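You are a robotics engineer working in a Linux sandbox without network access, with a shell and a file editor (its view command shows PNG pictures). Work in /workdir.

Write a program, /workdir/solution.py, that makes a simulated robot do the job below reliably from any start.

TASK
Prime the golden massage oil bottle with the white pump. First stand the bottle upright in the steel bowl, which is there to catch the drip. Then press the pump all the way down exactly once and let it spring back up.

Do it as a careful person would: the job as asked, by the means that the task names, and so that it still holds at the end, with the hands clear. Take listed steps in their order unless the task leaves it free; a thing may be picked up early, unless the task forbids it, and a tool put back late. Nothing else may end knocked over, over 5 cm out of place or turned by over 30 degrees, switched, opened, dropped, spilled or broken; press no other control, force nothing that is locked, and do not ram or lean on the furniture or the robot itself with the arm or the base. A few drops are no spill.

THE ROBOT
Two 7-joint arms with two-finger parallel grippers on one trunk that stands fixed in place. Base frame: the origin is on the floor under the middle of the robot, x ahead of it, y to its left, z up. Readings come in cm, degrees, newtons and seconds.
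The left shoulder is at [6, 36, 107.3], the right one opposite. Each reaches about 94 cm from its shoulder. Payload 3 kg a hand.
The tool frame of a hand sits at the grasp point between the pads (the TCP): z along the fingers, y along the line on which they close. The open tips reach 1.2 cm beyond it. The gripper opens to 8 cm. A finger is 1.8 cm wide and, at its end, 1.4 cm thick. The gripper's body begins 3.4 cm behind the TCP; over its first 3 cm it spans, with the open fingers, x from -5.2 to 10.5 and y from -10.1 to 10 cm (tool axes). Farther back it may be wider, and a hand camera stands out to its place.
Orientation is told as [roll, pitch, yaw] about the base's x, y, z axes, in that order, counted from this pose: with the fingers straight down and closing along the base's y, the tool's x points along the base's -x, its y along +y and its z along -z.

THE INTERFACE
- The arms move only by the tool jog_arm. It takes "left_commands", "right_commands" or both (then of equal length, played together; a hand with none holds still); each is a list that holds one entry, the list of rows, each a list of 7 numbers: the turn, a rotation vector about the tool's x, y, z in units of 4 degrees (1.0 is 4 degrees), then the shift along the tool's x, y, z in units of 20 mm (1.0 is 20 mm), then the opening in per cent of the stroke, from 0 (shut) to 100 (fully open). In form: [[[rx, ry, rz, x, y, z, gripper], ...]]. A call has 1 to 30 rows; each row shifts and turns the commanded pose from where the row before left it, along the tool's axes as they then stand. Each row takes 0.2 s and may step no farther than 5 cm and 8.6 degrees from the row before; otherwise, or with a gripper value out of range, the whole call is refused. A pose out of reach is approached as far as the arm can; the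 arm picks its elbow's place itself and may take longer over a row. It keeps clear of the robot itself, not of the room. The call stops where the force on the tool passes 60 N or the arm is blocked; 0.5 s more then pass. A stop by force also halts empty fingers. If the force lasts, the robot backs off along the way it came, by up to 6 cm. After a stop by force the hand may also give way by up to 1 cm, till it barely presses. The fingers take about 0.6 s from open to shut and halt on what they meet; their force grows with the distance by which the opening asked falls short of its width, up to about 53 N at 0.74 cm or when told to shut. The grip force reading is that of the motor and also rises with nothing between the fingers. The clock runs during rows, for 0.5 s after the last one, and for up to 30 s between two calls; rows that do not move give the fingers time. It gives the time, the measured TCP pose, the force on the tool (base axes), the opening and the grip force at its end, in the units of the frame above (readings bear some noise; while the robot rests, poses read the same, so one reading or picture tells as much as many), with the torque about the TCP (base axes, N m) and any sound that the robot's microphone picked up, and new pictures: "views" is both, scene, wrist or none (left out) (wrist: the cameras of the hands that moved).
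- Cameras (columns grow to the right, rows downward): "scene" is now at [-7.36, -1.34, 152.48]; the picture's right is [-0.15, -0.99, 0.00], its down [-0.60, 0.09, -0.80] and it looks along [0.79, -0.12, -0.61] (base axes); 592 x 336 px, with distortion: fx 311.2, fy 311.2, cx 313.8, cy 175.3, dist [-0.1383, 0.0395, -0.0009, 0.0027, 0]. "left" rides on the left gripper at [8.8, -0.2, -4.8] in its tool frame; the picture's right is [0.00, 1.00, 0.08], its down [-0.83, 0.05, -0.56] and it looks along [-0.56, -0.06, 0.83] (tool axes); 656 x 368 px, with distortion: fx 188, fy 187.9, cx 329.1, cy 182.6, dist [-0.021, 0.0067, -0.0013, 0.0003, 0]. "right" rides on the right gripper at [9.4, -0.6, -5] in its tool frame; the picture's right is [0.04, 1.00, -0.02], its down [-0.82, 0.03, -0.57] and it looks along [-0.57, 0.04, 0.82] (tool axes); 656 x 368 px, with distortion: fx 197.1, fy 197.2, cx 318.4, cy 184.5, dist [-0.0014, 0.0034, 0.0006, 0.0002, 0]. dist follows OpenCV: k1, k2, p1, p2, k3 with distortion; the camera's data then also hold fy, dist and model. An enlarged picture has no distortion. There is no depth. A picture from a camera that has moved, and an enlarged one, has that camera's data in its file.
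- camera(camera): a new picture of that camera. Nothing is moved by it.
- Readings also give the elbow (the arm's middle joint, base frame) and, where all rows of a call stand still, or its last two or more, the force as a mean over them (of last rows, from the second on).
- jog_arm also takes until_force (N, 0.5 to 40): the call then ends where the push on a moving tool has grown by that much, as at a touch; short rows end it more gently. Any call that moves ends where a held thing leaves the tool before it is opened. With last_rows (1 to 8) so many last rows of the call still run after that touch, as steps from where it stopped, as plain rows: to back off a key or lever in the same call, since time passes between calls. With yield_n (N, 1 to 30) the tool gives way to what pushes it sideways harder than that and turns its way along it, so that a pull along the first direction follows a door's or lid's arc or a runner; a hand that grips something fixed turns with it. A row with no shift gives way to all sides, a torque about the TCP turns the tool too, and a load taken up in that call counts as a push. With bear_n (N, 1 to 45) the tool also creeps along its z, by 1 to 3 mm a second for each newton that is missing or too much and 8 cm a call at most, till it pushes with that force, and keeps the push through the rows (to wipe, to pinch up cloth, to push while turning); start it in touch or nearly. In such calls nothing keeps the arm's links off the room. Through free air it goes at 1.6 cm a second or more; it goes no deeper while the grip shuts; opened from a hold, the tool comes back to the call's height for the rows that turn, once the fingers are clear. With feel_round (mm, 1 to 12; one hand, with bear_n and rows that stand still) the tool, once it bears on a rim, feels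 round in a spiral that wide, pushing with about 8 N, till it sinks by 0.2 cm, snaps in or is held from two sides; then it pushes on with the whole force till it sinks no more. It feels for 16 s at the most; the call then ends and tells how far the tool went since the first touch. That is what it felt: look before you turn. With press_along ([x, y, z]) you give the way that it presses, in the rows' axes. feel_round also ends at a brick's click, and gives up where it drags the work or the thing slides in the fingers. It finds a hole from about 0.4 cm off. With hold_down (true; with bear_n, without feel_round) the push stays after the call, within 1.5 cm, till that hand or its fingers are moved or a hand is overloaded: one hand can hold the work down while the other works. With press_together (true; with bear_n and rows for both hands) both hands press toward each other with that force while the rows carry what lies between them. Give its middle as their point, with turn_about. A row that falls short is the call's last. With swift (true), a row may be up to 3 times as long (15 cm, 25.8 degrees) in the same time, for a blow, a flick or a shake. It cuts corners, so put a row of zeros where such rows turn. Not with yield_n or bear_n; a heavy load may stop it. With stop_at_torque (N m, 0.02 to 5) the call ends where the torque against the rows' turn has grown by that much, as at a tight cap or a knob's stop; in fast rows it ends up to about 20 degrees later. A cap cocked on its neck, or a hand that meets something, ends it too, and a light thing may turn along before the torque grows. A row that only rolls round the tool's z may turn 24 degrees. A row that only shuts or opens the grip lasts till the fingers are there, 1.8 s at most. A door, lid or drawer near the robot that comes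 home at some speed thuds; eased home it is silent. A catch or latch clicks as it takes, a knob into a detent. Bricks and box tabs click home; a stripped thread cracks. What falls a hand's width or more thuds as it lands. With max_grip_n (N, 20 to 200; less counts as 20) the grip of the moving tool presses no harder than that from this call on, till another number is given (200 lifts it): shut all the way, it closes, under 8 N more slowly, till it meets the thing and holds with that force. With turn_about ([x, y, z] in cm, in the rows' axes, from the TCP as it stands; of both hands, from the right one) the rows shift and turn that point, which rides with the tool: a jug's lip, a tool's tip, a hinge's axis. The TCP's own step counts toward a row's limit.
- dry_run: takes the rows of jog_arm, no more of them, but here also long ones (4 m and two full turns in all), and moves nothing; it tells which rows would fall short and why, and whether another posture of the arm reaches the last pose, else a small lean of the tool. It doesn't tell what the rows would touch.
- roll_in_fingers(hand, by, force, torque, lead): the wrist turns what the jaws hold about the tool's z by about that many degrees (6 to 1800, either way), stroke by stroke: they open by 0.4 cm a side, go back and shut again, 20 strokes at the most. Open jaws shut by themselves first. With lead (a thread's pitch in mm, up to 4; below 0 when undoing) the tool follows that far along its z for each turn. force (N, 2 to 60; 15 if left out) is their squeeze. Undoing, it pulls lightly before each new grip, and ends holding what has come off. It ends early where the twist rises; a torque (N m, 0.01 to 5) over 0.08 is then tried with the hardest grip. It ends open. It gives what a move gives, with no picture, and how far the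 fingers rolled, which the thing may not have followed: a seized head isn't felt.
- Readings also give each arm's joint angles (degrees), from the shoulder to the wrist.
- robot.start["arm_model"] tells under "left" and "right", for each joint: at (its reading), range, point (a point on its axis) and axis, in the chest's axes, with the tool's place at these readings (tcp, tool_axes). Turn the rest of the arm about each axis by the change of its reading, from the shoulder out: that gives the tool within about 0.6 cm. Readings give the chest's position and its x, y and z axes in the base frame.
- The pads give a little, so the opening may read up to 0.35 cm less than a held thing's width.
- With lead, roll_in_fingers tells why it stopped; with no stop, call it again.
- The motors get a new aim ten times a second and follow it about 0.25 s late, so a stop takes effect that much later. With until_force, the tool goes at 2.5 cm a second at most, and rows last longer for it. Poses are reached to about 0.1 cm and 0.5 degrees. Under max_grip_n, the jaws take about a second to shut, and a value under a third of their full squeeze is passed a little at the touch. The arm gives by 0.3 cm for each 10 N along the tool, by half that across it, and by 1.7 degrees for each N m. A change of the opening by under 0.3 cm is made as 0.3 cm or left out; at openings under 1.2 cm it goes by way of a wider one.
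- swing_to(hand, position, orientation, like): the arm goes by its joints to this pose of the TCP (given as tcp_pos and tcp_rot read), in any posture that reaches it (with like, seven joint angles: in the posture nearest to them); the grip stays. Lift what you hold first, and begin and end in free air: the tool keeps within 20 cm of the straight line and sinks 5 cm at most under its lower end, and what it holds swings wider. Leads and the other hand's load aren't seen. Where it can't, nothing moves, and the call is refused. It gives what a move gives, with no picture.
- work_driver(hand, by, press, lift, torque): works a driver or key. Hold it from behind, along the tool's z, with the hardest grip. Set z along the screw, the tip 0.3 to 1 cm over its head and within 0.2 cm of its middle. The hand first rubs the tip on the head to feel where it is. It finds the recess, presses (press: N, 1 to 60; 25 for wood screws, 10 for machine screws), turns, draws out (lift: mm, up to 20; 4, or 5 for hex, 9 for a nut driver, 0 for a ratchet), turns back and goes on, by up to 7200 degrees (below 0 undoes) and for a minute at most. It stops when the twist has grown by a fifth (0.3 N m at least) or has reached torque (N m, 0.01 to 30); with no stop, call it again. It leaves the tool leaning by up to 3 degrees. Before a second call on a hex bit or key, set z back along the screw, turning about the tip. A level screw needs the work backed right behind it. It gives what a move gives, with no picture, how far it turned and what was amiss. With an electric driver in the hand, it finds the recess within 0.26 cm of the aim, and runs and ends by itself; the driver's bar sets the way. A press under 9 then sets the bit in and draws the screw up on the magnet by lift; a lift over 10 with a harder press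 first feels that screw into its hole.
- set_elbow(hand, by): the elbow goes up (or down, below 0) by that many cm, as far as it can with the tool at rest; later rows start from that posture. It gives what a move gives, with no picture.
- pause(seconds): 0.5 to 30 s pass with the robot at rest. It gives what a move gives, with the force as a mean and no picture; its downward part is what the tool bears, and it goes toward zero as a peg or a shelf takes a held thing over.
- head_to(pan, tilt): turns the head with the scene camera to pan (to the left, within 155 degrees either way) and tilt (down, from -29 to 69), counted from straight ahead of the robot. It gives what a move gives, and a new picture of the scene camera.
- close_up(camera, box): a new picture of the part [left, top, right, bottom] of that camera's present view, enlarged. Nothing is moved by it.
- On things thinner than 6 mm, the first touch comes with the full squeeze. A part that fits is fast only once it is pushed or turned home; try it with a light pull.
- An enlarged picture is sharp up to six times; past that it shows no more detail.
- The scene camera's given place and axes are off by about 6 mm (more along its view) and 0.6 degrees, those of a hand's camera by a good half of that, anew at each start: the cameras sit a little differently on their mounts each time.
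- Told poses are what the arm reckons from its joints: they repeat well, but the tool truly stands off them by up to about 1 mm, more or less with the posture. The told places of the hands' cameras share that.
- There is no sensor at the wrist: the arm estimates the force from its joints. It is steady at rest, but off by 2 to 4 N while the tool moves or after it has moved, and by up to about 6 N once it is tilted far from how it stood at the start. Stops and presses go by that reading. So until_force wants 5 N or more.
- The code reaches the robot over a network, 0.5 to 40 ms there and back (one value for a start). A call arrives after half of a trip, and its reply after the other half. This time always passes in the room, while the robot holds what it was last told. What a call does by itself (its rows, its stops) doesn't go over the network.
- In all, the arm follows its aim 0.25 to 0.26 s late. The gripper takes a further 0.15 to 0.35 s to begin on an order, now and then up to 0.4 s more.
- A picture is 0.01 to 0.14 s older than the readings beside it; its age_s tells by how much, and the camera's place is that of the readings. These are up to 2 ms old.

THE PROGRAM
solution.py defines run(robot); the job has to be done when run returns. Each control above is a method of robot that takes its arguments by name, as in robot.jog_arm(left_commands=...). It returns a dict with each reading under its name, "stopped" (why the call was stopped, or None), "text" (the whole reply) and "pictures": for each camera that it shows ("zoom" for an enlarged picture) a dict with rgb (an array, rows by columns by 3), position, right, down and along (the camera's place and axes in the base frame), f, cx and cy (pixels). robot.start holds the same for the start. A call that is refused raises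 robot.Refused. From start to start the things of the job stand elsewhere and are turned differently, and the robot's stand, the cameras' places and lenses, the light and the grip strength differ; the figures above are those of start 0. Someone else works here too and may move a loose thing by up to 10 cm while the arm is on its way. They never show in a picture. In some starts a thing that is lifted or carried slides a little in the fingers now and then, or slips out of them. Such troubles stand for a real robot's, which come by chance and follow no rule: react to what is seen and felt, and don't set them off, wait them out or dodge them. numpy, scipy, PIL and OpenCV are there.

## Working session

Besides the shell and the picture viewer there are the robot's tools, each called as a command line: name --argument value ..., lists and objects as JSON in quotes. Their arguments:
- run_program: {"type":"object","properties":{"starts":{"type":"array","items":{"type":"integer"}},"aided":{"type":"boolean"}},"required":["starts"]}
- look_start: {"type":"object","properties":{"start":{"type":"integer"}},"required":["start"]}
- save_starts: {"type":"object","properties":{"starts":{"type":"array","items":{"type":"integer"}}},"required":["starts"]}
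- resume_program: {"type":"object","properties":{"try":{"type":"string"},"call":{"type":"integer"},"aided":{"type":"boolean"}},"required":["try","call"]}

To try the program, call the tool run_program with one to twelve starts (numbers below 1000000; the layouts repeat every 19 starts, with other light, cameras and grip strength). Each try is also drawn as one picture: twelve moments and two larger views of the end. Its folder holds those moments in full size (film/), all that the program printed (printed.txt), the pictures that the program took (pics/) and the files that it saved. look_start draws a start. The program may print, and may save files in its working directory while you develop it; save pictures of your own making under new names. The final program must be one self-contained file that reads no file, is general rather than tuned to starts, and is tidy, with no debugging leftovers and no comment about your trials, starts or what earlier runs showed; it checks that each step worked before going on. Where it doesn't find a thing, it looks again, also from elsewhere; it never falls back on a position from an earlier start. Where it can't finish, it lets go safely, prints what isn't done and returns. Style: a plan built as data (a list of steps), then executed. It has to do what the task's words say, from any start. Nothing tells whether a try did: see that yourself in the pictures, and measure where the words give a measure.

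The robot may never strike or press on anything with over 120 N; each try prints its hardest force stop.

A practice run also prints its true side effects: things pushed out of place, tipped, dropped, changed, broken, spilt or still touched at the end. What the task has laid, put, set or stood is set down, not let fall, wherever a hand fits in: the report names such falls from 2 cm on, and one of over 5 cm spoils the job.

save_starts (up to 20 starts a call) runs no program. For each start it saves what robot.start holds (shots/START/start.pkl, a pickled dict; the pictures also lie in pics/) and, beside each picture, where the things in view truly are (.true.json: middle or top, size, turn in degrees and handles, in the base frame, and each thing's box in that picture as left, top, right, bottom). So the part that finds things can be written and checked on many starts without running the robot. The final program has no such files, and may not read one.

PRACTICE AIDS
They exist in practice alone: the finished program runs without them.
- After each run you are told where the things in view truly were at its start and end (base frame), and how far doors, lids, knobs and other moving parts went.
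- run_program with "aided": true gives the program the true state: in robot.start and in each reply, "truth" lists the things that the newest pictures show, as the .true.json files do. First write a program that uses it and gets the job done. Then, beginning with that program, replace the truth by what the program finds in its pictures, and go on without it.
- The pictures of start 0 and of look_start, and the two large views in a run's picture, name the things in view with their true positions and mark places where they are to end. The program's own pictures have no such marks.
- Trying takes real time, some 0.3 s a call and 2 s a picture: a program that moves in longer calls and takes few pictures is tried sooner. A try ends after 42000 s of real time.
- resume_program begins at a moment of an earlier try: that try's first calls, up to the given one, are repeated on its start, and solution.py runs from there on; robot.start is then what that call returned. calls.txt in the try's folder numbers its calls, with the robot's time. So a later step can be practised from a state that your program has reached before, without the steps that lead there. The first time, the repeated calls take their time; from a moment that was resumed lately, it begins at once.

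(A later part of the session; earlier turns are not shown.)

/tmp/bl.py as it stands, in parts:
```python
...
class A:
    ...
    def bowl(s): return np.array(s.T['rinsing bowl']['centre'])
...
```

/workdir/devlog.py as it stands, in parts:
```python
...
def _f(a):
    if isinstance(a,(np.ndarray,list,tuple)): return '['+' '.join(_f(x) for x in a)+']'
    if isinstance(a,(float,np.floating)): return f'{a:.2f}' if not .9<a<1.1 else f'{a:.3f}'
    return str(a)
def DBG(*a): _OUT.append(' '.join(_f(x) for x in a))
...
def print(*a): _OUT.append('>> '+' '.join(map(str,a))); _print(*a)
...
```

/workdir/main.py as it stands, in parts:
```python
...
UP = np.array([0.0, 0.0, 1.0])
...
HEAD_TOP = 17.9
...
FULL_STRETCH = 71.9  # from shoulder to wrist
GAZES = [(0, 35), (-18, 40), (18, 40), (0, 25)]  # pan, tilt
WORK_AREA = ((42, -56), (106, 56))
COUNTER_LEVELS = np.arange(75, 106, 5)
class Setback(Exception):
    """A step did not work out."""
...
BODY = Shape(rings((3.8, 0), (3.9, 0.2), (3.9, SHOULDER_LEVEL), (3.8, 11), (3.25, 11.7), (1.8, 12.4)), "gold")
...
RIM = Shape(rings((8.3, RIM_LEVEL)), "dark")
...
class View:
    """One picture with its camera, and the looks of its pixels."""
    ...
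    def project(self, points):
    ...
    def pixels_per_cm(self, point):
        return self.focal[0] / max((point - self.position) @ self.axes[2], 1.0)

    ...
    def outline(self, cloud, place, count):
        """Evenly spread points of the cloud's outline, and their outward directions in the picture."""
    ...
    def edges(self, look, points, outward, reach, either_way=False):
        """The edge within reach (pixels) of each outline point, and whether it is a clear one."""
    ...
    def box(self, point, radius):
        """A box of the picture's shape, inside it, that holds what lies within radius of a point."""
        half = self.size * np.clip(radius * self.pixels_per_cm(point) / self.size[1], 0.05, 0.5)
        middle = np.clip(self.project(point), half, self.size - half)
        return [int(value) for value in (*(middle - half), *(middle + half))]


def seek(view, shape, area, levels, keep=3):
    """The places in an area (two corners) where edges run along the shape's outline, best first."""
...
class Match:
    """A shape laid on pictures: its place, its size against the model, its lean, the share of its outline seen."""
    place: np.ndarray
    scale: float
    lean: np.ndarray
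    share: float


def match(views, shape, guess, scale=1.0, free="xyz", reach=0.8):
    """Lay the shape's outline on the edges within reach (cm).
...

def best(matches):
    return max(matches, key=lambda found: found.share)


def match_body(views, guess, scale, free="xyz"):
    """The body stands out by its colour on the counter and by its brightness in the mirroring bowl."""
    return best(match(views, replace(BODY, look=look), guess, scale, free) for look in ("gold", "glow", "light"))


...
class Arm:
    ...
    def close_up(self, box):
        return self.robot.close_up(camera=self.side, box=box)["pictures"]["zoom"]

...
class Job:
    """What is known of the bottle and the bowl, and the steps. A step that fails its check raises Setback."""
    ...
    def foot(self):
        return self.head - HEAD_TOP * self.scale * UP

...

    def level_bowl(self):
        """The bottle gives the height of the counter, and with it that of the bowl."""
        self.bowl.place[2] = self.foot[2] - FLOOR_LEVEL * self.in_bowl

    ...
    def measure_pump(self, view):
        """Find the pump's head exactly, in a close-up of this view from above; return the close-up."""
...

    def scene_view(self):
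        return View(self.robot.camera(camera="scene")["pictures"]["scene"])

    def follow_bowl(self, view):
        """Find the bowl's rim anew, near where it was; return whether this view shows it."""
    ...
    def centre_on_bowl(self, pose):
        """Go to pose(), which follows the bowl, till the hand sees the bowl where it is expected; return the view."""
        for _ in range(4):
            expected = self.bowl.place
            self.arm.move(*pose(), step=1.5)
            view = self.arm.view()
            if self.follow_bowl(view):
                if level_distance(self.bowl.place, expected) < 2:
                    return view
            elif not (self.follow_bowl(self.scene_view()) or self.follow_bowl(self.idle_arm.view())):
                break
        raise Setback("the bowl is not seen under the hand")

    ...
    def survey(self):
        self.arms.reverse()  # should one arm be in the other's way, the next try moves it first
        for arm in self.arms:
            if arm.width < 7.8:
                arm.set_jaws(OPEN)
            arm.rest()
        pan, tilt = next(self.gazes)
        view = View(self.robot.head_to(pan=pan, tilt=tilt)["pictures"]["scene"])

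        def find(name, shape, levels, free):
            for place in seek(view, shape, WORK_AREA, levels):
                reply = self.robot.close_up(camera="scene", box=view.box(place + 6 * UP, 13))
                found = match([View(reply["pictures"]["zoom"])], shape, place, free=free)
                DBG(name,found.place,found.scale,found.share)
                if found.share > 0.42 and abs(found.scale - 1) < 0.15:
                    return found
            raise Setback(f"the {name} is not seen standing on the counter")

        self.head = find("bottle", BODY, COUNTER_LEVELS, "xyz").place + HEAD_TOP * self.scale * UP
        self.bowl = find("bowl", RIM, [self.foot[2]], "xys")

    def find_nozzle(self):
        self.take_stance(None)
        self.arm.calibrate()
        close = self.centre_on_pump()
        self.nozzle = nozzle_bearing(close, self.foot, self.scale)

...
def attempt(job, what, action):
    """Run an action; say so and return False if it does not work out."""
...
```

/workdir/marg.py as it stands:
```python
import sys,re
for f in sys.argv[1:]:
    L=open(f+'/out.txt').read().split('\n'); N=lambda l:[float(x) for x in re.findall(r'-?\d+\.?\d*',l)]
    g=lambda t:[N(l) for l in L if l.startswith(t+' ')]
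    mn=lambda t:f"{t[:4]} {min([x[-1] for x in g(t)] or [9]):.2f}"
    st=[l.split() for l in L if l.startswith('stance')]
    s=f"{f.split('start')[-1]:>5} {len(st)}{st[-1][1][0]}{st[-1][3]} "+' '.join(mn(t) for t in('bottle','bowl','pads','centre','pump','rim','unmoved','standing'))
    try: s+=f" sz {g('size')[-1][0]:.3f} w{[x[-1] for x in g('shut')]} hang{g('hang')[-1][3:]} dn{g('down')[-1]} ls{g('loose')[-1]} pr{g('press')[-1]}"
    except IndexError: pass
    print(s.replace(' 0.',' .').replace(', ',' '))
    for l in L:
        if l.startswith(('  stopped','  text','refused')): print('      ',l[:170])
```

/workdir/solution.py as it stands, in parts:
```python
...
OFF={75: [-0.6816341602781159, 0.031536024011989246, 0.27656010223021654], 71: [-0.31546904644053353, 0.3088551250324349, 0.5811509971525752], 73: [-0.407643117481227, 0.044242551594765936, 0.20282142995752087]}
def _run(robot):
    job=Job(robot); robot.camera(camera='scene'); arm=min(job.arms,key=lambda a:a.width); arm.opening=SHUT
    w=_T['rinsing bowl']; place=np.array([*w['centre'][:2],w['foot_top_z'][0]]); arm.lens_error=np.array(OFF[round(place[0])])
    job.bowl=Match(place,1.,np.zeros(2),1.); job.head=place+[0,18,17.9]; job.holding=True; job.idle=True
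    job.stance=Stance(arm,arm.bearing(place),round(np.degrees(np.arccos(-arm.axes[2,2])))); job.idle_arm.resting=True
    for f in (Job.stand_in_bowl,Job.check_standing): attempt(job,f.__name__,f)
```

resume_program --try "008_start17" --call 25 --aided true

```text
start 17: the program ran to its end; ended at 68 s after 29 calls; force stops 0; side effects: none; picture: runs/016_start17/film.png
truly, at the start (base frame, cm): massage oil bottle middle [62.0, 4.7, 97.0], turned 179.0 degrees; rinsing bowl middle [70.9, -11.2, 93.7], turned -180.0 degrees; massage oil pump middle [62.0, 5.3, 107.0], slid to -0.0 (shut 0.0, open 1.3)
truly, at the end (base frame, cm): massage oil bottle middle [70.9, -11.2, 97.5], turned 149.0 degrees; rinsing bowl middle [70.8, -11.1, 93.7], turned -180.0 degrees; massage oil pump middle [71.3, -10.6, 107.5], slid to -0.0 (shut 0.0, open 1.3); massage stone middle [67.2, -30.3, 91.5], turned 89.0 degrees; paraffin bath power switch middle [86.8, -9.0, 94.3], turned to -7.0 degrees (shut -7.0, open 7.0); massage stone middle [66.5, -38.3, 91.5], turned 92.0 degrees; paraffin bath lid middle [99.7, -4.7, 103.8], turned to -0.0 degrees (shut 0.0, open 92.0); stone tray middle [66.2, -42.1, 90.8], turned 84.0 degrees; stone heater dial middle [78.9, -43.2, 94.1], turned to 0.0 degrees (shut 0.0, open 140.0); paraffin bath middle [98.4, -4.6, 96.6], turned -93.0 degrees; measuring jug middle [71.3, 24.6, 97.4], turned -119.0 degrees; massage stone middle [65.8, -45.9, 91.5], turned 99.0 degrees
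truly, parts that move: massage oil pump slides from 0 (shut) to 13 (open) mm: -0 at the start, -0 to -0 on the way, -0 at the end; stone heater dial turns from 0 (shut) to 140 (open) degrees: 0 at the start, 0 to 0 on the way, 0 at the end; paraffin bath power switch turns from -7 (shut) to 7 (open) degrees: -7 at the start, -7 to -7 on the way, -7 at the end; paraffin bath lid turns from 0 (shut) to 92 (open) degrees: -0 at the start, -0 to -0 on the way, -0 at the end
```

resume_program --try "008_start6" --call 37 --aided true

```text
start 6: the program ran to its end; ended at 75 s after 29 calls; force stops 0; side effects: none; picture: runs/017_start6/film.png
truly, at the start (base frame, cm): massage oil bottle middle [80.8, 14.3, 97.0], turned -104.0 degrees; rinsing bowl middle [73.3, -3.6, 93.7], turned -7.0 degrees; massage oil pump middle [80.1, 14.5, 107.1], slid to -0.0 (shut 0.0, open 1.3); measuring jug middle [69.9, 27.5, 97.4], turned -71.0 degrees; massage stone middle [75.2, -22.1, 91.4], turned 102.0 degrees
truly, at the end (base frame, cm): massage oil bottle middle [73.1, -3.5, 97.5], turned -119.0 degrees; rinsing bowl middle [73.3, -3.6, 93.7], turned -7.0 degrees; massage oil pump middle [72.5, -3.2, 107.6], slid to -0.0 (shut 0.0, open 1.3); paraffin bath power switch middle [88.6, -0.8, 94.4], turned to -7.0 degrees (shut -7.0, open 7.0); massage stone middle [75.2, -22.1, 91.4], turned 102.0 degrees; measuring jug middle [69.9, 27.5, 97.4], turned -71.0 degrees; paraffin bath lid middle [100.9, 5.2, 103.9], turned to -0.0 degrees (shut 0.0, open 92.0); paraffin bath middle [99.6, 5.1, 96.7], turned -86.0 degrees; massage stone middle [76.3, -30.1, 91.6], turned 105.0 degrees; oil bowl middle [89.7, 28.3, 92.0], turned 37.0 degrees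; stone tray middle [76.8, -33.9, 90.9], turned 97.0 degrees; massage stone middle [77.3, -37.6, 91.6], turned 112.0 degrees; stone heater dial middle [85.1, -35.6, 94.2], turned to 0.0 degrees (shut 0.0, open 140.0); massage stone middle [78.3, -45.6, 91.6], turned 95.0 degrees
truly, parts that move: massage oil pump slides from 0 (shut) to 13 (open) mm: -0 at the start, -0 to 0.4 on the way, -0 at the end; paraffin bath power switch turns from -7 (shut) to 7 (open) degrees: -7 at the start, -7 to -7 on the way, -7 at the end; paraffin bath lid turns from 0 (shut) to 92 (open) degrees: -0 at the start, -0 to -0 on the way, -0 at the end; stone heater dial turns from 0 (shut) to 140 (open) degrees: 0 at the start, 0 to 0 on the way, 0 at the end
```

```bash
cd /workdir && cat runs/016_start17/out.txt runs/017_start6/out.txt; cat main.py devlog.py > solution.py
```

```text
  truth@1 ([71.4, -11.0, 106.3], 4, 58.0, [70.7, -11.3, 117.4], 0.0, [70.9, -11.2, 93.7])
  truth@2 ([71.4, -11.0, 106.3], 4, 58.0, [70.8, -11.3, 117.3], 0.0, [70.9, -11.2, 93.7])
## 3 stand_in_bowl
  truth@5 ([71.3, -11.0, 106.6], 4, 58.0, [70.7, -11.3, 117.6], 0.0, [70.9, -11.2, 93.7])
rim [70.75 -11.09 90.10] 1.004 0.66
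hang [0.00 0.00 -0.19] [-3.27 -2.52] 0.56 0.990
  truth@8 ([70.7, -11.3, 99.8], 1, 58.0, [70.6, -11.0, 110.9], 0.0, [70.9, -11.2, 93.7])
rim [70.72 -11.09 90.10] 1.003 0.72
down 0.70 0.00
down 0.54 0.40
down 0.36 0.00
down 0.25 0.20
down 0.25 5.40
loose -0.13 5.60
  truth@22 ([70.9, -11.2, 97.5], 0, 59.0, [70.9, -11.2, 108.5], 0.0, [70.8, -11.1, 93.7])
unmoved [0.08 0.00 15.25] [0.19 -0.11 0.00] 0.45
## 23 check_standing
centre [70.83 -11.05 91.40] 0.967
pump [70.79 -11.10 108.53] 0.917
rim [70.67 -10.99 90.10] 0.999 0.90
pump [70.81 -11.16 108.51] 0.917
standing [0.14 -0.17 0.51] [0.02 -0.02 0.00] 0.53
  truth@1 ([73.7, -4.0, 106.3], 4, -209.0, [73.0, -3.5, 117.3], 0.0, [73.3, -3.6, 93.7])
  truth@2 ([73.7, -4.0, 106.3], 4, -209.0, [73.0, -3.6, 117.3], 0.0, [73.3, -3.6, 93.7])
## 3 stand_in_bowl
  truth@5 ([73.9, -4.1, 106.5], 4, -209.0, [73.2, -3.6, 117.5], 0.0, [73.3, -3.6, 93.7])
rim [73.14 -3.54 90.20] 0.994 0.67
hang [0.00 0.00 -0.32] [-3.73 1.91] 0.69 1.050
  truth@8 ([73.1, -3.7, 99.8], 1, -208.0, [73.1, -3.6, 110.9], 0.0, [73.3, -3.6, 93.7])
rim [73.20 -3.45 90.20] 0.999 0.76
down 0.66 -0.40
down 0.56 -0.20
down 0.39 0.00
down 0.26 2.10
down 0.25 5.10
loose 0.03 5.70
  truth@22 ([73.1, -3.5, 97.5], 0, -209.0, [73.1, -3.5, 108.6], 0.0, [73.3, -3.6, 93.7])
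unmoved [-0.04 -0.04 15.38] [-0.08 0.10 0.00] 0.33
## 23 check_standing
centre [73.04 -3.27 91.26] 0.975
pump [73.03 -3.25 108.59] 0.925
rim [73.15 -3.37 90.20] 1.000 0.950
pump [73.03 -3.31 108.58] 0.925
standing [-0.12 0.06 0.48] [0.04 -0.01 0.00] 0.60
```

run_program --starts '[106,110,111,112,113,114,115,116]' --aided true

```text
start 106: the program ran to its end; ended at 135 s after 104 calls; force stops 0; side effects: none; picture: runs/018_start106/film.png
truly, at the start (base frame, cm): massage oil bottle middle [68.1, 0.8, 97.8], turned -1.0 degrees; rinsing bowl middle [70.5, -14.8, 94.5], turned -3.0 degrees; massage oil pump middle [68.1, 0.1, 107.9], slid to -0.0 (shut 0.0, open 1.3)
truly, at the end (base frame, cm): massage oil bottle middle [70.5, -14.8, 98.3], turned 5.0 degrees; rinsing bowl middle [70.5, -14.8, 94.5], turned -3.0 degrees; massage oil pump middle [70.6, -15.4, 108.4], slid to -0.0 (shut 0.0, open 1.3); massage stone middle [71.8, -43.4, 92.4], turned 95.0 degrees; massage stone middle [71.5, -50.9, 92.4], turned 102.0 degrees; massage stone middle [72.2, -35.3, 92.3], turned 92.0 degrees; stone tray middle [71.7, -47.2, 91.7], turned 87.0 degrees; stone heater dial middle [79.2, -46.3, 95.0], turned to 0.0 degrees (shut 0.0, open 140.0); massage stone middle [71.0, -59.0, 92.5], turned 84.0 degrees; measuring jug middle [73.1, 16.8, 98.2], turned -127.0 degrees
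truly, parts that move: massage oil pump slides from 0 (shut) to 13 (open) mm: -0 at the start, -0 to 13 on the way, -0 at the end; stone heater dial turns from 0 (shut) to 140 (open) degrees: 0 at the start, 0 to 0 on the way, 0 at the end; paraffin bath power switch turns from -7 (shut) to 7 (open) degrees: -7 at the start, -7 to -7 on the way, -7 at the end; paraffin bath lid turns from 0 (shut) to 92 (open) degrees: -0 at the start, -0 to -0 on the way, -0 at the end
Done: the bottle stands in the bowl, and its pump was pressed once and is up again.

start 110: the program ran to its end; ended at 137 s after 107 calls; force stops 0; side effects: none; picture: runs/018_start110/film.png
truly, at the start (base frame, cm): massage oil bottle middle [67.5, -1.3, 98.6], turned -4.0 degrees; rinsing bowl middle [76.8, -15.2, 95.2], turned 66.0 degrees; massage oil pump middle [67.5, -1.9, 108.6], slid to -0.0 (shut 0.0, open 1.3); massage stone middle [64.7, -33.7, 93.0], turned 88.0 degrees; massage stone middle [64.0, -41.8, 93.2], turned 89.0 degrees; measuring jug middle [79.8, 19.1, 99.0], turned -80.0 degrees; stone tray middle [63.4, -45.5, 92.4], turned 83.0 degrees; massage stone middle [63.0, -49.3, 93.2], turned 98.0 degrees
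truly, at the end (base frame, cm): massage oil bottle middle [76.7, -15.2, 99.1], turned 7.0 degrees; rinsing bowl middle [76.8, -15.2, 95.2], turned 66.0 degrees; massage oil pump middle [76.8, -15.9, 109.1], slid to -0.0 (shut 0.0, open 1.3); massage stone middle [64.0, -41.8, 93.2], turned 89.0 degrees; massage stone middle [63.0, -49.3, 93.2], turned 98.0 degrees; stone tray middle [63.4, -45.5, 92.4], turned 83.0 degrees; massage stone middle [64.7, -33.7, 93.0], turned 88.0 degrees; massage stone middle [62.0, -57.3, 93.1], turned 81.0 degrees; stone heater dial middle [77.7, -47.8, 95.7], turned to 0.0 degrees (shut 0.0, open 140.0)
truly, parts that move: massage oil pump slides from 0 (shut) to 13 (open) mm: -0 at the start, -0 to 13 on the way, -0 at the end; stone heater dial turns from 0 (shut) to 140 (open) degrees: 0 at the start, 0 to 0 on the way, 0 at the end; paraffin bath power switch turns from -7 (shut) to 7 (open) degrees: -7 at the start, -7 to -7 on the way, -7 at the end; paraffin bath lid turns from 0 (shut) to 92 (open) degrees: -0 at the start, -0 to -0 on the way, -0 at the end
Done: the bottle stands in the bowl, and its pump was pressed once and is up again.

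start 111: the program ran to its end; ended at 148 s after 123 calls; force stops 0; side effects: none; picture: runs/018_start111/film.png
truly, at the start (base frame, cm): massage oil bottle middle [65.4, 13.1, 98.7], turned -163.0 degrees; rinsing bowl middle [65.9, -3.5, 95.4], turned 165.0 degrees; massage oil pump middle [65.2, 13.7, 108.7], slid to -0.0 (shut 0.0, open 1.3)
truly, at the end (base frame, cm): massage oil bottle middle [66.1, -3.6, 99.2], turned 168.0 degrees; rinsing bowl middle [65.9, -3.5, 95.4], turned 165.0 degrees; massage oil pump middle [66.2, -2.9, 109.2], slid to -0.0 (shut 0.0, open 1.3); measuring jug middle [68.9, 28.7, 99.1], turned -83.0 degrees; massage stone middle [69.1, -44.3, 93.4], turned 86.0 degrees; massage stone middle [69.3, -36.4, 93.2], turned 103.0 degrees; stone tray middle [69.4, -32.6, 92.6], turned 89.0 degrees; massage stone middle [69.6, -28.9, 93.4], turned 94.0 degrees; stone heater dial middle [77.5, -34.6, 95.9], turned to 0.0 degrees (shut 0.0, open 140.0); massage stone middle [69.4, -20.8, 93.2], turned 94.0 degrees; treatment timer minute key middle [67.0, -67.0, 94.3], slid to -0.0 (shut 0.0, open 0.2); treatment timer clear key middle [67.2, -69.7, 94.3], slid to -0.0 (shut 0.0, open 0.2)
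truly, parts that move: massage oil pump slides from 0 (shut) to 13 (open) mm: -0 at the start, -0 to 13 on the way, -0 at the end; stone heater dial turns from 0 (shut) to 140 (open) degrees: 0 at the start, 0 to 0 on the way, 0 at the end; treatment timer minute key slides from 0 (shut) to 2 (open) mm: -0 at the start, -0 to -0 on the way, -0 at the end; treatment timer clear key slides from 0 (shut) to 2 (open) mm: -0 at the start, -0 to -0 on the way, -0 at the end; paraffin bath power switch turns from -7 (shut) to 7 (open) degrees: -7 at the start, -7 to -7 on the way, -7 at the end; paraffin bath lid turns from 0 (shut) to 92 (open) degrees: -0 at the start, -0 to -0 on the way, -0 at the end
Could not grip the stem of the pump: the bottle has been moved.
Done: the bottle stands in the bowl, and its pump was pressed once and is up again.

start 112: the program ran to its end; ended at 131 s after 103 calls; force stops 0; side effects: none; picture: runs/018_start112/film.png
truly, at the start (base frame, cm): massage oil bottle middle [62.0, 4.7, 97.0], turned 179.0 degrees; rinsing bowl middle [70.9, -11.2, 93.7], turned -180.0 degrees; massage oil pump middle [62.0, 5.3, 107.0], slid to -0.0 (shut 0.0, open 1.3); measuring jug middle [71.3, 24.6, 97.4], turned -119.0 degrees; massage stone middle [67.2, -30.3, 91.5], turned 89.0 degrees; massage stone middle [66.5, -38.3, 91.5], turned 92.0 degrees
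truly, at the end (base frame, cm): massage oil bottle middle [71.1, -11.2, 97.5], turned 148.0 degrees; rinsing bowl middle [70.9, -11.2, 93.7], turned -180.0 degrees; massage oil pump middle [71.5, -10.6, 107.5], slid to -0.0 (shut 0.0, open 1.3); massage stone middle [65.8, -45.9, 91.5], turned 99.0 degrees; massage stone middle [66.5, -38.3, 91.5], turned 92.0 degrees; stone tray middle [66.2, -42.1, 90.8], turned 84.0 degrees; massage stone middle [65.0, -53.8, 91.7], turned 82.0 degrees; measuring jug middle [71.3, 24.6, 97.4], turned -119.0 degrees; massage stone middle [67.2, -30.3, 91.5], turned 89.0 degrees; stone heater dial middle [78.9, -43.2, 94.1], turned to 0.0 degrees (shut 0.0, open 140.0)
truly, parts that move: massage oil pump slides from 0 (shut) to 13 (open) mm: -0 at the start, -0 to 13 on the way, -0 at the end; stone heater dial turns from 0 (shut) to 140 (open) degrees: 0 at the start, 0 to 0 on the way, 0 at the end; paraffin bath power switch turns from -7 (shut) to 7 (open) degrees: -7 at the start, -7 to -7 on the way, -7 at the end; paraffin bath lid turns from 0 (shut) to 92 (open) degrees: -0 at the start, -0 to -0 on the way, -0 at the end
Done: the bottle stands in the bowl, and its pump was pressed once and is up again.

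start 113: the program ran to its end; ended at 150 s after 129 calls; force stops 0; side effects: none; picture: runs/018_start113/film.png
truly, at the start (base frame, cm): massage oil bottle middle [71.3, -5.3, 97.2], turned -171.0 degrees; rinsing bowl middle [63.9, -21.5, 93.9], turned -28.0 degrees; massage oil pump middle [71.2, -4.6, 107.2], slid to -0.0 (shut 0.0, open 1.3); measuring jug middle [66.2, 12.9, 97.6], turned -74.0 degrees; massage stone middle [64.3, -40.0, 91.7], turned 81.0 degrees; massage stone middle [62.5, -47.8, 91.8], turned 84.0 degrees
truly, at the end (base frame, cm): massage oil bottle middle [64.2, -21.3, 97.7], turned 155.0 degrees; rinsing bowl middle [64.1, -21.5, 93.9], turned -29.0 degrees; massage oil pump middle [64.5, -20.7, 107.7], slid to -0.0 (shut 0.0, open 1.3); massage stone middle [62.5, -47.8, 91.8], turned 84.0 degrees; massage stone middle [64.3, -40.0, 91.7], turned 81.0 degrees; massage stone middle [60.7, -55.2, 91.8], turned 91.0 degrees; stone tray middle [61.6, -51.5, 91.1], turned 76.0 degrees; stone heater dial middle [73.3, -53.3, 94.4], turned to 0.0 degrees (shut 0.0, open 140.0); massage stone middle [58.7, -63.0, 91.8], turned 74.0 degrees; measuring jug middle [66.2, 12.9, 97.6], turned -74.0 degrees
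truly, parts that move: massage oil pump slides from 0 (shut) to 13 (open) mm: -0 at the start, -0 to 13 on the way, -0 at the end; stone heater dial turns from 0 (shut) to 140 (open) degrees: 0 at the start, 0 to 0 on the way, 0 at the end; paraffin bath power switch turns from -7 (shut) to 7 (open) degrees: -7 at the start, -7 to -7 on the way, -7 at the end; paraffin bath lid turns from 0 (shut) to 92 (open) degrees: -0 at the start, -0 to -0 on the way, -0 at the end
Could not grip the stem of the pump: the bottle has been moved.
Done: the bottle stands in the bowl, and its pump was pressed once and is up again.

start 114: the program ran to its end; ended at 123 s after 104 calls; force stops 0; side effects: none; picture: runs/018_start114/film.png
truly, at the start (base frame, cm): massage oil bottle middle [71.1, 3.8, 97.7], turned 70.0 degrees; rinsing bowl middle [79.5, -12.3, 94.4], turned 69.0 degrees; massage oil pump middle [71.7, 3.6, 107.7], slid to -0.0 (shut 0.0, open 1.3)
truly, at the end (base frame, cm): massage oil bottle middle [79.4, -12.2, 98.2], turned 73.0 degrees; rinsing bowl middle [79.5, -12.3, 94.4], turned 69.0 degrees; massage oil pump middle [80.0, -12.4, 108.2], slid to -0.0 (shut 0.0, open 1.3); massage stone middle [74.6, -40.8, 92.4], turned 105.0 degrees; measuring jug middle [75.6, 23.5, 98.1], turned -38.0 degrees; massage stone middle [73.0, -32.9, 92.2], turned 105.0 degrees; massage stone middle [75.8, -48.3, 92.3], turned 114.0 degrees; stone tray middle [75.1, -44.6, 91.6], turned 99.0 degrees; massage stone middle [77.0, -56.2, 92.3], turned 97.0 degrees
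truly, parts that move: massage oil pump slides from 0 (shut) to 13 (open) mm: -0 at the start, -0 to 13 on the way, -0 at the end; paraffin bath power switch turns from -7 (shut) to 7 (open) degrees: -7 at the start, -7 to -7 on the way, -7 at the end; paraffin bath lid turns from 0 (shut) to 92 (open) degrees: -0 at the start, -0 to -0 on the way, -0 at the end; stone heater dial turns from 0 (shut) to 140 (open) degrees: 0 at the start, 0 to 0 on the way, 0 at the end
Done: the bottle stands in the bowl, and its pump was pressed once and is up again.

start 115: the program ran to its end; ended at 135 s after 106 calls; force stops 0; side effects: none; picture: runs/018_start115/film.png
truly, at the start (base frame, cm): massage oil bottle middle [76.4, 2.1, 97.4], turned -76.0 degrees; rinsing bowl middle [62.8, -11.8, 94.0], turned -75.0 degrees; massage oil pump middle [75.7, 1.9, 107.4], slid to -0.0 (shut 0.0, open 1.3); measuring jug middle [62.4, 19.4, 97.8], turned -38.0 degrees
truly, at the end (base frame, cm): massage oil bottle middle [62.8, -11.7, 97.9], turned -71.0 degrees; rinsing bowl middle [62.8, -11.8, 94.0], turned -75.0 degrees; massage oil pump middle [62.2, -11.9, 107.9], slid to -0.0 (shut 0.0, open 1.3); measuring jug middle [62.4, 19.4, 97.8], turned -38.0 degrees; massage stone middle [65.9, -34.4, 91.8], turned 109.0 degrees; massage stone middle [68.0, -42.2, 92.0], turned 112.0 degrees; massage stone middle [69.9, -49.5, 91.9], turned 119.0 degrees; stone tray middle [68.9, -45.8, 91.2], turned 104.0 degrees; stone heater dial middle [79.0, -42.9, 94.5], turned to 0.0 degrees (shut 0.0, open 140.0); massage stone middle [71.7, -57.3, 92.0], turned 102.0 degrees
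truly, parts that move: massage oil pump slides from 0 (shut) to 13 (open) mm: -0 at the start, -0 to 13 on the way, -0 at the end; stone heater dial turns from 0 (shut) to 140 (open) degrees: 0 at the start, 0 to 0 on the way, 0 at the end; paraffin bath lid turns from 0 (shut) to 92 (open) degrees: -0 at the start, -0 to -0 on the way, -0 at the end; paraffin bath power switch turns from -7 (shut) to 7 (open) degrees: -7 at the start, -7 to -7 on the way, -7 at the end
Done: the bottle stands in the bowl, and its pump was pressed once and is up again.

start 116: the program ran to its end; ended at 126 s after 103 calls; force stops 0; side effects: none; picture: runs/018_start116/film.png
truly, at the start (base frame, cm): massage oil bottle middle [61.2, 10.6, 98.6], turned -17.0 degrees; rinsing bowl middle [70.1, -5.5, 95.3], turned 22.0 degrees; massage oil pump middle [61.0, 9.9, 108.7], slid to -0.0 (shut 0.0, open 1.3); measuring jug middle [67.8, 29.9, 99.0], turned -64.0 degrees
truly, at the end (base frame, cm): massage oil bottle middle [70.0, -5.2, 99.1], turned -57.0 degrees; rinsing bowl middle [70.1, -5.5, 95.3], turned 21.0 degrees; massage oil pump middle [69.5, -5.6, 109.2], slid to -0.0 (shut 0.0, open 1.3); measuring jug middle [67.8, 29.9, 99.0], turned -64.0 degrees; massage stone middle [69.7, -37.0, 93.2], turned 111.0 degrees; massage stone middle [70.5, -45.0, 93.3], turned 94.0 degrees; massage stone middle [69.0, -29.5, 93.3], turned 102.0 degrees; stone tray middle [69.3, -33.3, 92.5], turned 96.0 degrees; massage stone middle [67.9, -21.5, 93.1], turned 101.0 degrees; stone heater dial middle [80.6, -34.6, 95.8], turned to 0.0 degrees (shut 0.0, open 140.0)
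truly, parts that move: massage oil pump slides from 0 (shut) to 13 (open) mm: -0 at the start, -0 to 13 on the way, -0 at the end; stone heater dial turns from 0 (shut) to 140 (open) degrees: 0 at the start, 0 to 0 on the way, 0 at the end; paraffin bath power switch turns from -7 (shut) to 7 (open) degrees: -7 at the start, -7 to -7 on the way, -7 at the end; paraffin bath lid turns from 0 (shut) to 92 (open) degrees: -0 at the start, -0 to -0 on the way, -0 at the end
Done: the bottle stands in the bowl, and its pump was pressed once and is up again.
```

```bash
cd /workdir && python marg.py runs/018_*; cat runs/018_start113/out.txt | cut -c1-150
```

```text
  106 2l34 bott .76 bowl .78 pads .74 cent .97 pump .92 rim .54 unmo .33 stan .46 sz 1.001 w[0.92] hang[-1.36 .9 .42 .92] dn[0.0 5.75] ls[-0.11 6.55] pr[1.22 23.25]
  110 2l46 bott .69 bowl .77 pads .74 cent .97 pump .92 rim .56 unmo .47 stan .52 sz 1.000 w[0.96] hang[-0.33 .68 .54 .92] dn[-0.01 4.05] ls[-0.01 5.35] pr[1.28 37.05]
  111 4r34 bott .72 bowl .71 pads .90 cent .62 pump .92 rim .61 unmo .17 stan .47 sz .999 w[0.94] hang[-1.75 -0.61 .44 .94] dn[0.04 7.4] ls[0.02 7.1] pr[1.29 22.2]
  112 2r28 bott .76 bowl .71 pads .97 cent .97 pump .93 rim .67 unmo .38 stan .53 sz 1.003 w[0.92] hang[-1.29 -0.65 .45 .92] dn[0.11 5.8] ls[0.03 5.4] pr[1.3 23.5]
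  113 4r34 bott .72 bowl .81 pads .89 cent .69 pump .92 rim .64 unmo .18 stan .54 sz 1.001 w[0.9] hang[-1.81 -0.29 .44 .9] dn[0.03 5.6] ls[-0.08 6.8] pr[1.31 47.45]
  114 2r28 bott .81 bowl .77 pads .67 cent .94 pump .92 rim .58 unmo .28 stan .53 sz 1.003 w[0.91] hang[-4.2 -2.01 .53 .98] dn[0.26 5.9] ls[-0.09 6.1] pr[1.25 24.2]
  115 2r22 bott .57 bowl .81 pads .93 cent .97 pump .93 rim .62 unmo .38 stan .59 sz .991 w[0.92] hang[-0.99 -0.64 .49 .91] dn[0.02 4.55] ls[0.05 4.05] pr[1.31 33.15]
  116 2r22 bott .56 bowl .79 pads .96 cent .97 pump .93 rim .69 unmo .41 stan .53 sz .999 w[0.96] hang[-0.35 -0.8 .63 .96] dn[0.06 4.65] ls[-0.09 5.45] pr[1.28 39.5]
  truth@1 ([71.3, -5.3, 97.2], 0, -261.0, [71.3, -5.3, 108.3], 0.0, [63.9, -21.5, 93.9])
## 2 find the bottle and the bowl
bottle [71.12 -5.00 90.57] 1.000 0.72
bowl [63.72 -21.22 90.57] 1.005 0.81
## 7 see which way the nozzle points
stance right 25.46 28 None [-48.60 8.40 78.30 103.00 -12.50 47.70 -171.90]
pads right [-0.40 -0.14 0.34] 0.89
centre [71.28 -5.23 90.45] 0.967
pump [71.29 -5.30 108.24] 0.925
## 12 make a hand ready for the grip
stance right 50.18 34 100.00 [-50.30 8.70 79.20 106.20 -14.60 38.80 -170.40]
## 14 measure the bowl from above
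rim [63.82 -21.40 90.34] 0.990 0.90
floor [63.99 -21.40 90.34] 1.002 1.000
## 16 measure the bottle from above
centre [71.29 -5.21 90.44] 0.975
pump [71.30 -5.29 108.23] 0.925
pump [71.33 -5.35 108.24] 0.925
size 0.999
## 23 grip the stem of the pump
unmoved [-2.30 -2.78 20.74] [-0.05 0.06 0.00] 0.950
  truth@28 ([77.1, -0.2, 97.2], 0, -262.0, [77.1, -0.2, 108.3], 0.0, [63.9, -21.5, 93.9])
unmoved [-1.79 -2.19 19.56] [0.85 -1.30 0.00] 0.18
>> Could not grip the stem of the pump: the bottle has been moved.
## 28 free the hand
## 30 see which way the nozzle points
stance right 25.14 28 None [-49.10 9.60 79.00 102.40 -13.80 48.10 -170.90]
  truth@33 ([77.2, -0.1, 97.2], 0, -262.0, [77.2, -0.1, 108.3], 0.0, [63.9, -21.5, 93.9])
centre [77.22 -0.05 90.39] 0.69
centre [77.23 -0.06 90.44] 0.967
pump [77.21 -0.16 108.26] 0.917
## 36 make a hand ready for the grip
stance right 46.72 34 100.00 [-21.80 27.70 61.40 86.30 -35.00 47.80 -161.10]
## 38 measure the bowl from above
rim [63.88 -21.39 90.36] 0.990 0.933
floor [63.93 -21.39 90.36] 1.008 1.000
## 40 measure the bottle from above
centre [77.24 -0.07 90.48] 0.967
pump [77.24 -0.16 108.22] 0.925
pump [77.24 -0.17 108.21] 0.925
size 1.001
## 47 grip the stem of the pump
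unmoved [-2.51 -2.61 20.73] [-0.03 0.04 0.00] 0.958
unmoved [-1.97 -2.06 19.54] [-0.01 0.02 0.00] 0.84
unmoved [-1.48 -1.60 18.67] [0.02 0.05 0.00] 0.72
unmoved [-1.19 -1.23 17.91] [0.05 0.05 0.00] 0.70
unmoved [-0.81 -0.83 16.97] [-0.01 0.04 0.00] 0.65
unmoved [-0.32 -0.34 16.21] [0.04 0.04 0.00] 0.58
unmoved [0.01 -0.01 15.37] [0.06 0.06 0.00] 0.49
shut [77.22 -0.24 105.73] [-0.02 -0.07 0.04] 0.90
## 64 lift the bottle
## 66 stand the bottle in the bowl
  truth@68 ([63.8, -21.3, 106.9], 0, 66.0, [63.9, -21.3, 118.0], 0.0, [63.9, -21.5, 93.9])
rim [63.90 -21.42 90.31] 0.996 0.68
hang [0.00 0.00 0.08] [-1.81 -0.29] 0.44 0.90
  truth@71 ([64.0, -21.4, 100.2], 0, 65.0, [64.0, -21.4, 111.2], 0.0, [63.9, -21.5, 93.9])
rim [63.86 -21.42 90.31] 1.001 0.64
down 0.74 0.50
down 0.61 0.60
down 0.48 1.30
down 0.27 1.30
down 0.16 1.000
down 0.02 2.00
down 0.03 5.60
loose -0.08 6.80
  truth@87 ([64.1, -21.4, 97.7], 0, 65.0, [64.1, -21.4, 108.8], 0.0, [64.1, -21.5, 93.9])
unmoved [0.10 -0.03 15.28] [0.38 0.05 0.00] 0.48
## 88 check that the bottle stands upright in the bowl
centre [64.09 -21.35 91.71] 0.958
pump [64.04 -21.41 108.81] 0.917
rim [64.08 -21.43 90.31] 0.998 0.88
pump [64.05 -21.43 108.75] 0.925
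standing [-0.03 -0.00 0.55] [-0.03 -0.03 0.00] 0.54
## 94 press the pump all the way down once
unmoved [0.08 0.01 21.42] [0.13 -0.03 0.00] 0.47
press -0.34 0.35
press -0.07 0.85
press 0.01 3.95
press 0.18 7.25
press 0.29 10.25
press 0.41 12.85
press 0.57 15.95
press 0.70 19.45
press 0.83 22.85
press 0.943 25.05
press 1.093 29.75
press 1.22 32.75
press 1.28 36.15
press 1.29 43.25
press 1.31 47.45
## 117 check that the bottle still stands there
  truth@119 ([64.2, -21.3, 97.7], 0, 65.0, [64.2, -21.3, 108.8], 0.0, [64.1, -21.5, 93.9])
centre [64.21 -21.26 91.63] 0.967
pump [64.16 -21.28 108.83] 0.925
rim [64.06 -21.39 90.31] 0.999 0.86
pump [64.15 -21.31 108.75] 0.925
standing [0.09 0.08 0.54] [-0.03 -0.04 0.00] 0.55
## 123 check that the pump has sprung back
pump [64.14 -21.32 108.76] 0.925
## 126 take the hand away
>> Done: the bottle stands in the bowl, and its pump was pressed once and is up again.
```

View /workdir/runs/018_start113/film.png

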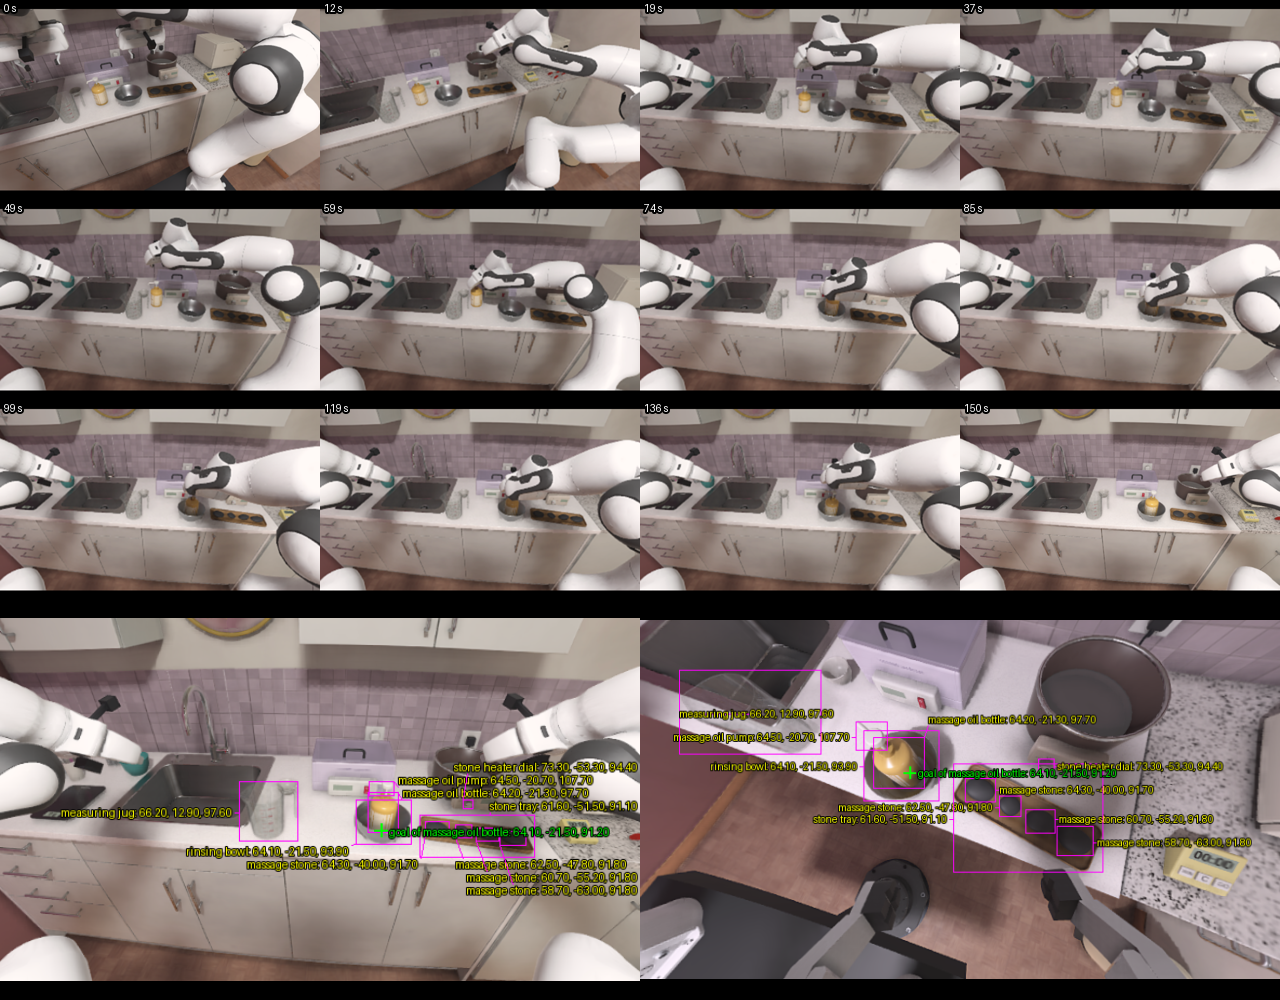

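```bash
cd /workdir && for s in 106 114; do echo == $s; grep -E '^(##|unmoved|press|loose|hang)' runs/018_start$s/out.txt | cut -c1-100 | tail -n 36; done
```

```text
== 106
## 2 find the bottle and the bowl
## 7 see which way the nozzle points
## 12 make a hand ready for the grip
## 16 measure the bowl from above
## 18 measure the bottle from above
## 25 grip the stem of the pump
unmoved [-2.57 2.46 20.77] [0.00 -0.02 0.00] 0.950
unmoved [-2.02 1.99 19.49] [-0.01 0.01 0.00] 0.78
unmoved [-1.51 1.56 18.72] [0.02 0.01 0.00] 0.71
unmoved [-1.25 1.24 17.88] [0.04 -0.00 0.00] 0.68
unmoved [-0.82 0.76 17.01] [0.02 -0.02 0.00] 0.67
unmoved [-0.34 0.43 16.18] [0.04 -0.01 0.00] 0.60
unmoved [-0.02 -0.07 15.42] [0.05 -0.02 0.00] 0.42
## 42 lift the bottle
## 44 stand the bottle in the bowl
hang [0.00 0.00 0.15] [-1.36 0.90] 0.42 0.920
loose -0.11 6.55
unmoved [0.00 0.00 15.31] [0.17 -0.05 0.00] 0.33
## 66 check that the bottle stands upright in the bowl
## 72 press the pump all the way down once
unmoved [0.03 -0.13 21.45] [0.12 0.09 0.00] 0.38
press -0.39 0.35
press -0.10 0.85
press 0.09 3.05
press 0.34 5.45
press 0.44 6.95
press 0.62 8.15
press 0.76 9.85
press 0.949 11.75
press 1.11 12.95
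press 1.21 15.45
press 1.21 18.95
press 1.22 23.25
## 92 check that the bottle still stands there
## 98 check that the pump has sprung back
## 101 take the hand away
== 114
## 2 find the bottle and the bowl
## 7 see which way the nozzle points
## 12 make a hand ready for the grip
## 18 measure the bowl from above
## 20 measure the bottle from above
## 27 grip the stem of the pump
unmoved [-2.98 -0.88 21.15] [-0.06 0.06 0.00] 0.942
unmoved [-2.19 -0.64 19.79] [-0.05 0.05 0.00] 0.73
unmoved [-1.80 -0.54 18.89] [-0.04 0.05 0.00] 0.69
unmoved [-1.36 -0.45 18.09] [-0.01 0.04 0.00] 0.69
unmoved [-0.91 -0.19 17.21] [-0.04 0.06 0.00] 0.59
unmoved [-0.46 -0.11 16.15] [-0.03 0.07 0.00] 0.55
unmoved [0.02 -0.02 15.47] [-0.02 0.04 0.00] 0.43
## 44 lift the bottle
## 46 stand the bottle in the bowl
hang [0.00 0.00 -0.00] [-4.20 -2.01] 0.53 0.980
loose -0.09 6.10
unmoved [0.00 0.01 15.28] [0.16 0.11 0.00] 0.28
## 66 check that the bottle stands upright in the bowl
## 72 press the pump all the way down once
unmoved [0.29 -0.02 21.29] [0.03 0.15 0.00] 0.41
press -0.39 -0.90
press -0.11 -0.10
press 0.09 2.20
press 0.24 3.40
press 0.46 5.50
press 0.60 7.10
press 0.75 8.50
press 0.950 11.10
press 1.11 12.50
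press 1.24 15.60
press 1.24 19.70
press 1.25 24.20
## 92 check that the bottle still stands there
## 98 check that the pump has sprung back
## 101 take the hand away
```

```bash
cd /workdir && python - <<'E'
s=open('main.py').read()
old=s[s.index("        pan, tilt = next(self.gazes)\n"):s.index("    def find_nozzle(self):")]
new='''        pan, tilt = next(self.gazes)
        self.robot.head_to(pan=pan, tilt=tilt)
        self.head = self.find("bottle", BODY, COUNTER_LEVELS, "xyz").place + HEAD_TOP * self.scale * UP
        self.bowl = self.find("bowl", RIM, [self.foot[2]], "xys")

'''
s=s.replace(old,new)
s=s.replace('''    def scene_view(self):
        return View(self.robot.camera(camera="scene")["pictures"]["scene"])

''','')
s=s.replace('''    def level_bowl(self):
''','''    def view(self, camera):
        return View(self.robot.camera(camera=camera)["pictures"][camera])

    def find(self, name, shape, levels, free):
        """Look for a thing all over the counter: from the head, failing that from each hand."""
        for camera in CAMERAS:
            view = self.view(camera)
            for place in seek(view, shape, WORK_AREA, levels):
                reply = self.robot.close_up(camera=camera, box=view.box(place + 6 * UP, 13))
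                found = match([View(reply["pictures"]["zoom"])], shape, place, free=free)
                DBG(name,camera,found.place,found.scale,found.share)
                if found.share > 0.42 and abs(found.scale - 1) < 0.15:
                    return found
        raise Setback(f"the {name} is not seen standing on the counter")

    def level_bowl(self):
''')
s=s.replace('self.follow_bowl(self.scene_view())','self.follow_bowl(self.view("scene"))')
s=s.replace('GAZES = [(0, 35)','CAMERAS = ["scene", "right", "left"]\nGAZES = [(0, 35)')
open('main.py','w').write(s)
open('surv.py','w').write('''
def _run(robot):
    job=Job(robot)
    for c in ('scene','right','left'):
        CAMERAS[:]=[c]
        if attempt(job,c,Job.survey): print(c,_f(job.foot),_f(job.bowl.place),_f(job.bowl.scale))
''')
E
grep -n "match(\[" main.py | wc -l; grep -n "match(\|match_body(" main.py; cat main.py devlog.py surv.py > solution.py
```

```text
5
213:def match(views, shape, guess, scale=1.0, free="xyz", reach=0.8):
247:def match_body(views, guess, scale, free="xyz"):
249:    return best(match(views, replace(BODY, look=look), guess, scale, free) for look in ("gold", "glow", "light"))
518:                found = match([View(reply["pictures"]["zoom"])], shape, place, free=free)
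569:            body = best(match_body([view], place, self.scale)
583:        head = match([close], HEAD, self.foot, self.scale)
592:        body = match_body([self.arm.view()], foot, self.scale, free="xy")
608:        rim = best(match([view], RIM, guess, self.bowl.scale, free="xys") for guess in guesses)
724:        floor = match([view], FLOOR, self.bowl.place, self.bowl.scale, free="xys")
773:        hanging = match([view], HANGING_BODY, arm.position, self.scale, free="zuv")
791:        body = match_body([self.measure_pump(view)], self.foot, self.scale, free="xy")
```

```bash
cd /workdir && python - <<'E'
import re
s=open('main.py').read()
old=s[s.index("def match(views, shape"):s.index("def best(matches):")]
new='''def match(view, shape, guess, scale=1.0, free="xyz"):
    """Lay the shape's outline on the edges near the guess, looking less widely each time.

    free names what may change: x, y and z the place, s the scale, u and v the lean along x and y.
    """
    state = np.array([*guess, scale, 0.0, 0.0])
    index = ["xyzsuv".index(name) for name in free]

    def warp():
        return max(state[3], 0.1) * np.array([[1, 0, 0], [0, 1, 0], [state[4], state[5], 1]])

    def gaps(values, points, edge, outward):
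        state[index] = values
        return ((view.project(points @ warp() + state[:3]) - edge) * outward).sum(1)

    for width in (0.8, 0.4, 0.2, 0.13):
        points, outward = view.outline(shape.cloud @ warp(), state[:3], 120)
        reach = np.clip(width * view.pixels_per_cm(state[:3] + points[0]), 2, 40)
        edge, clear = view.edges(shape.look, points + state[:3], outward, reach, shape.shiny)
        if clear.sum() < 15:
            return Match(np.array(guess), scale, np.zeros(2), 0.0)
        seen = points[clear] @ np.linalg.inv(warp()), edge[clear], outward[clear]
        fit = least_squares(gaps, state[index], loss="cauchy", f_scale=max(0.7, reach / 4), args=seen)
        state[index] = fit.x
    return Match(state[:3], state[3], state[4:], np.sum(np.abs(fit.fun) < max(1.2, reach / 2)) / len(points))


'''
s=s.replace(old,new)
s=s.replace("def match_body(views,","def match_body(view,").replace("best(match(views, replace","best(match(view, replace")
s=s.replace('match([View(reply["pictures"]["zoom"])],','match(View(reply["pictures"]["zoom"]),')
s=s.replace("([view], ","(view, ").replace("([close], ","(close, ").replace("([self.measure_pump(view)], ","(self.measure_pump(view), ")
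s=s.replace('"""A shape laid on pictures: its place, its size against the model, its lean, the share of its outline seen."""','"""A shape laid on a picture: its place, its size against the model, its lean, the share of its outline seen."""')
open('main.py','w').write(s)
E
grep -n "match(\|match_body(" main.py; cat main.py devlog.py surv.py > solution.py; python -c "import solution"
```

```text
213:def match(view, shape, guess, scale=1.0, free="xyz"):
244:def match_body(view, guess, scale, free="xyz"):
246:    return best(match(view, replace(BODY, look=look), guess, scale, free) for look in ("gold", "glow", "light"))
515:                found = match(View(reply["pictures"]["zoom"]), shape, place, free=free)
566:            body = best(match_body(view, place, self.scale)
580:        head = match(close, HEAD, self.foot, self.scale)
589:        body = match_body([self.arm.view()], foot, self.scale, free="xy")
605:        rim = best(match(view, RIM, guess, self.bowl.scale, free="xys") for guess in guesses)
721:        floor = match(view, FLOOR, self.bowl.place, self.bowl.scale, free="xys")
770:        hanging = match(view, HANGING_BODY, arm.position, self.scale, free="zuv")
788:        body = match_body(self.measure_pump(view), self.foot, self.scale, free="xy")
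```

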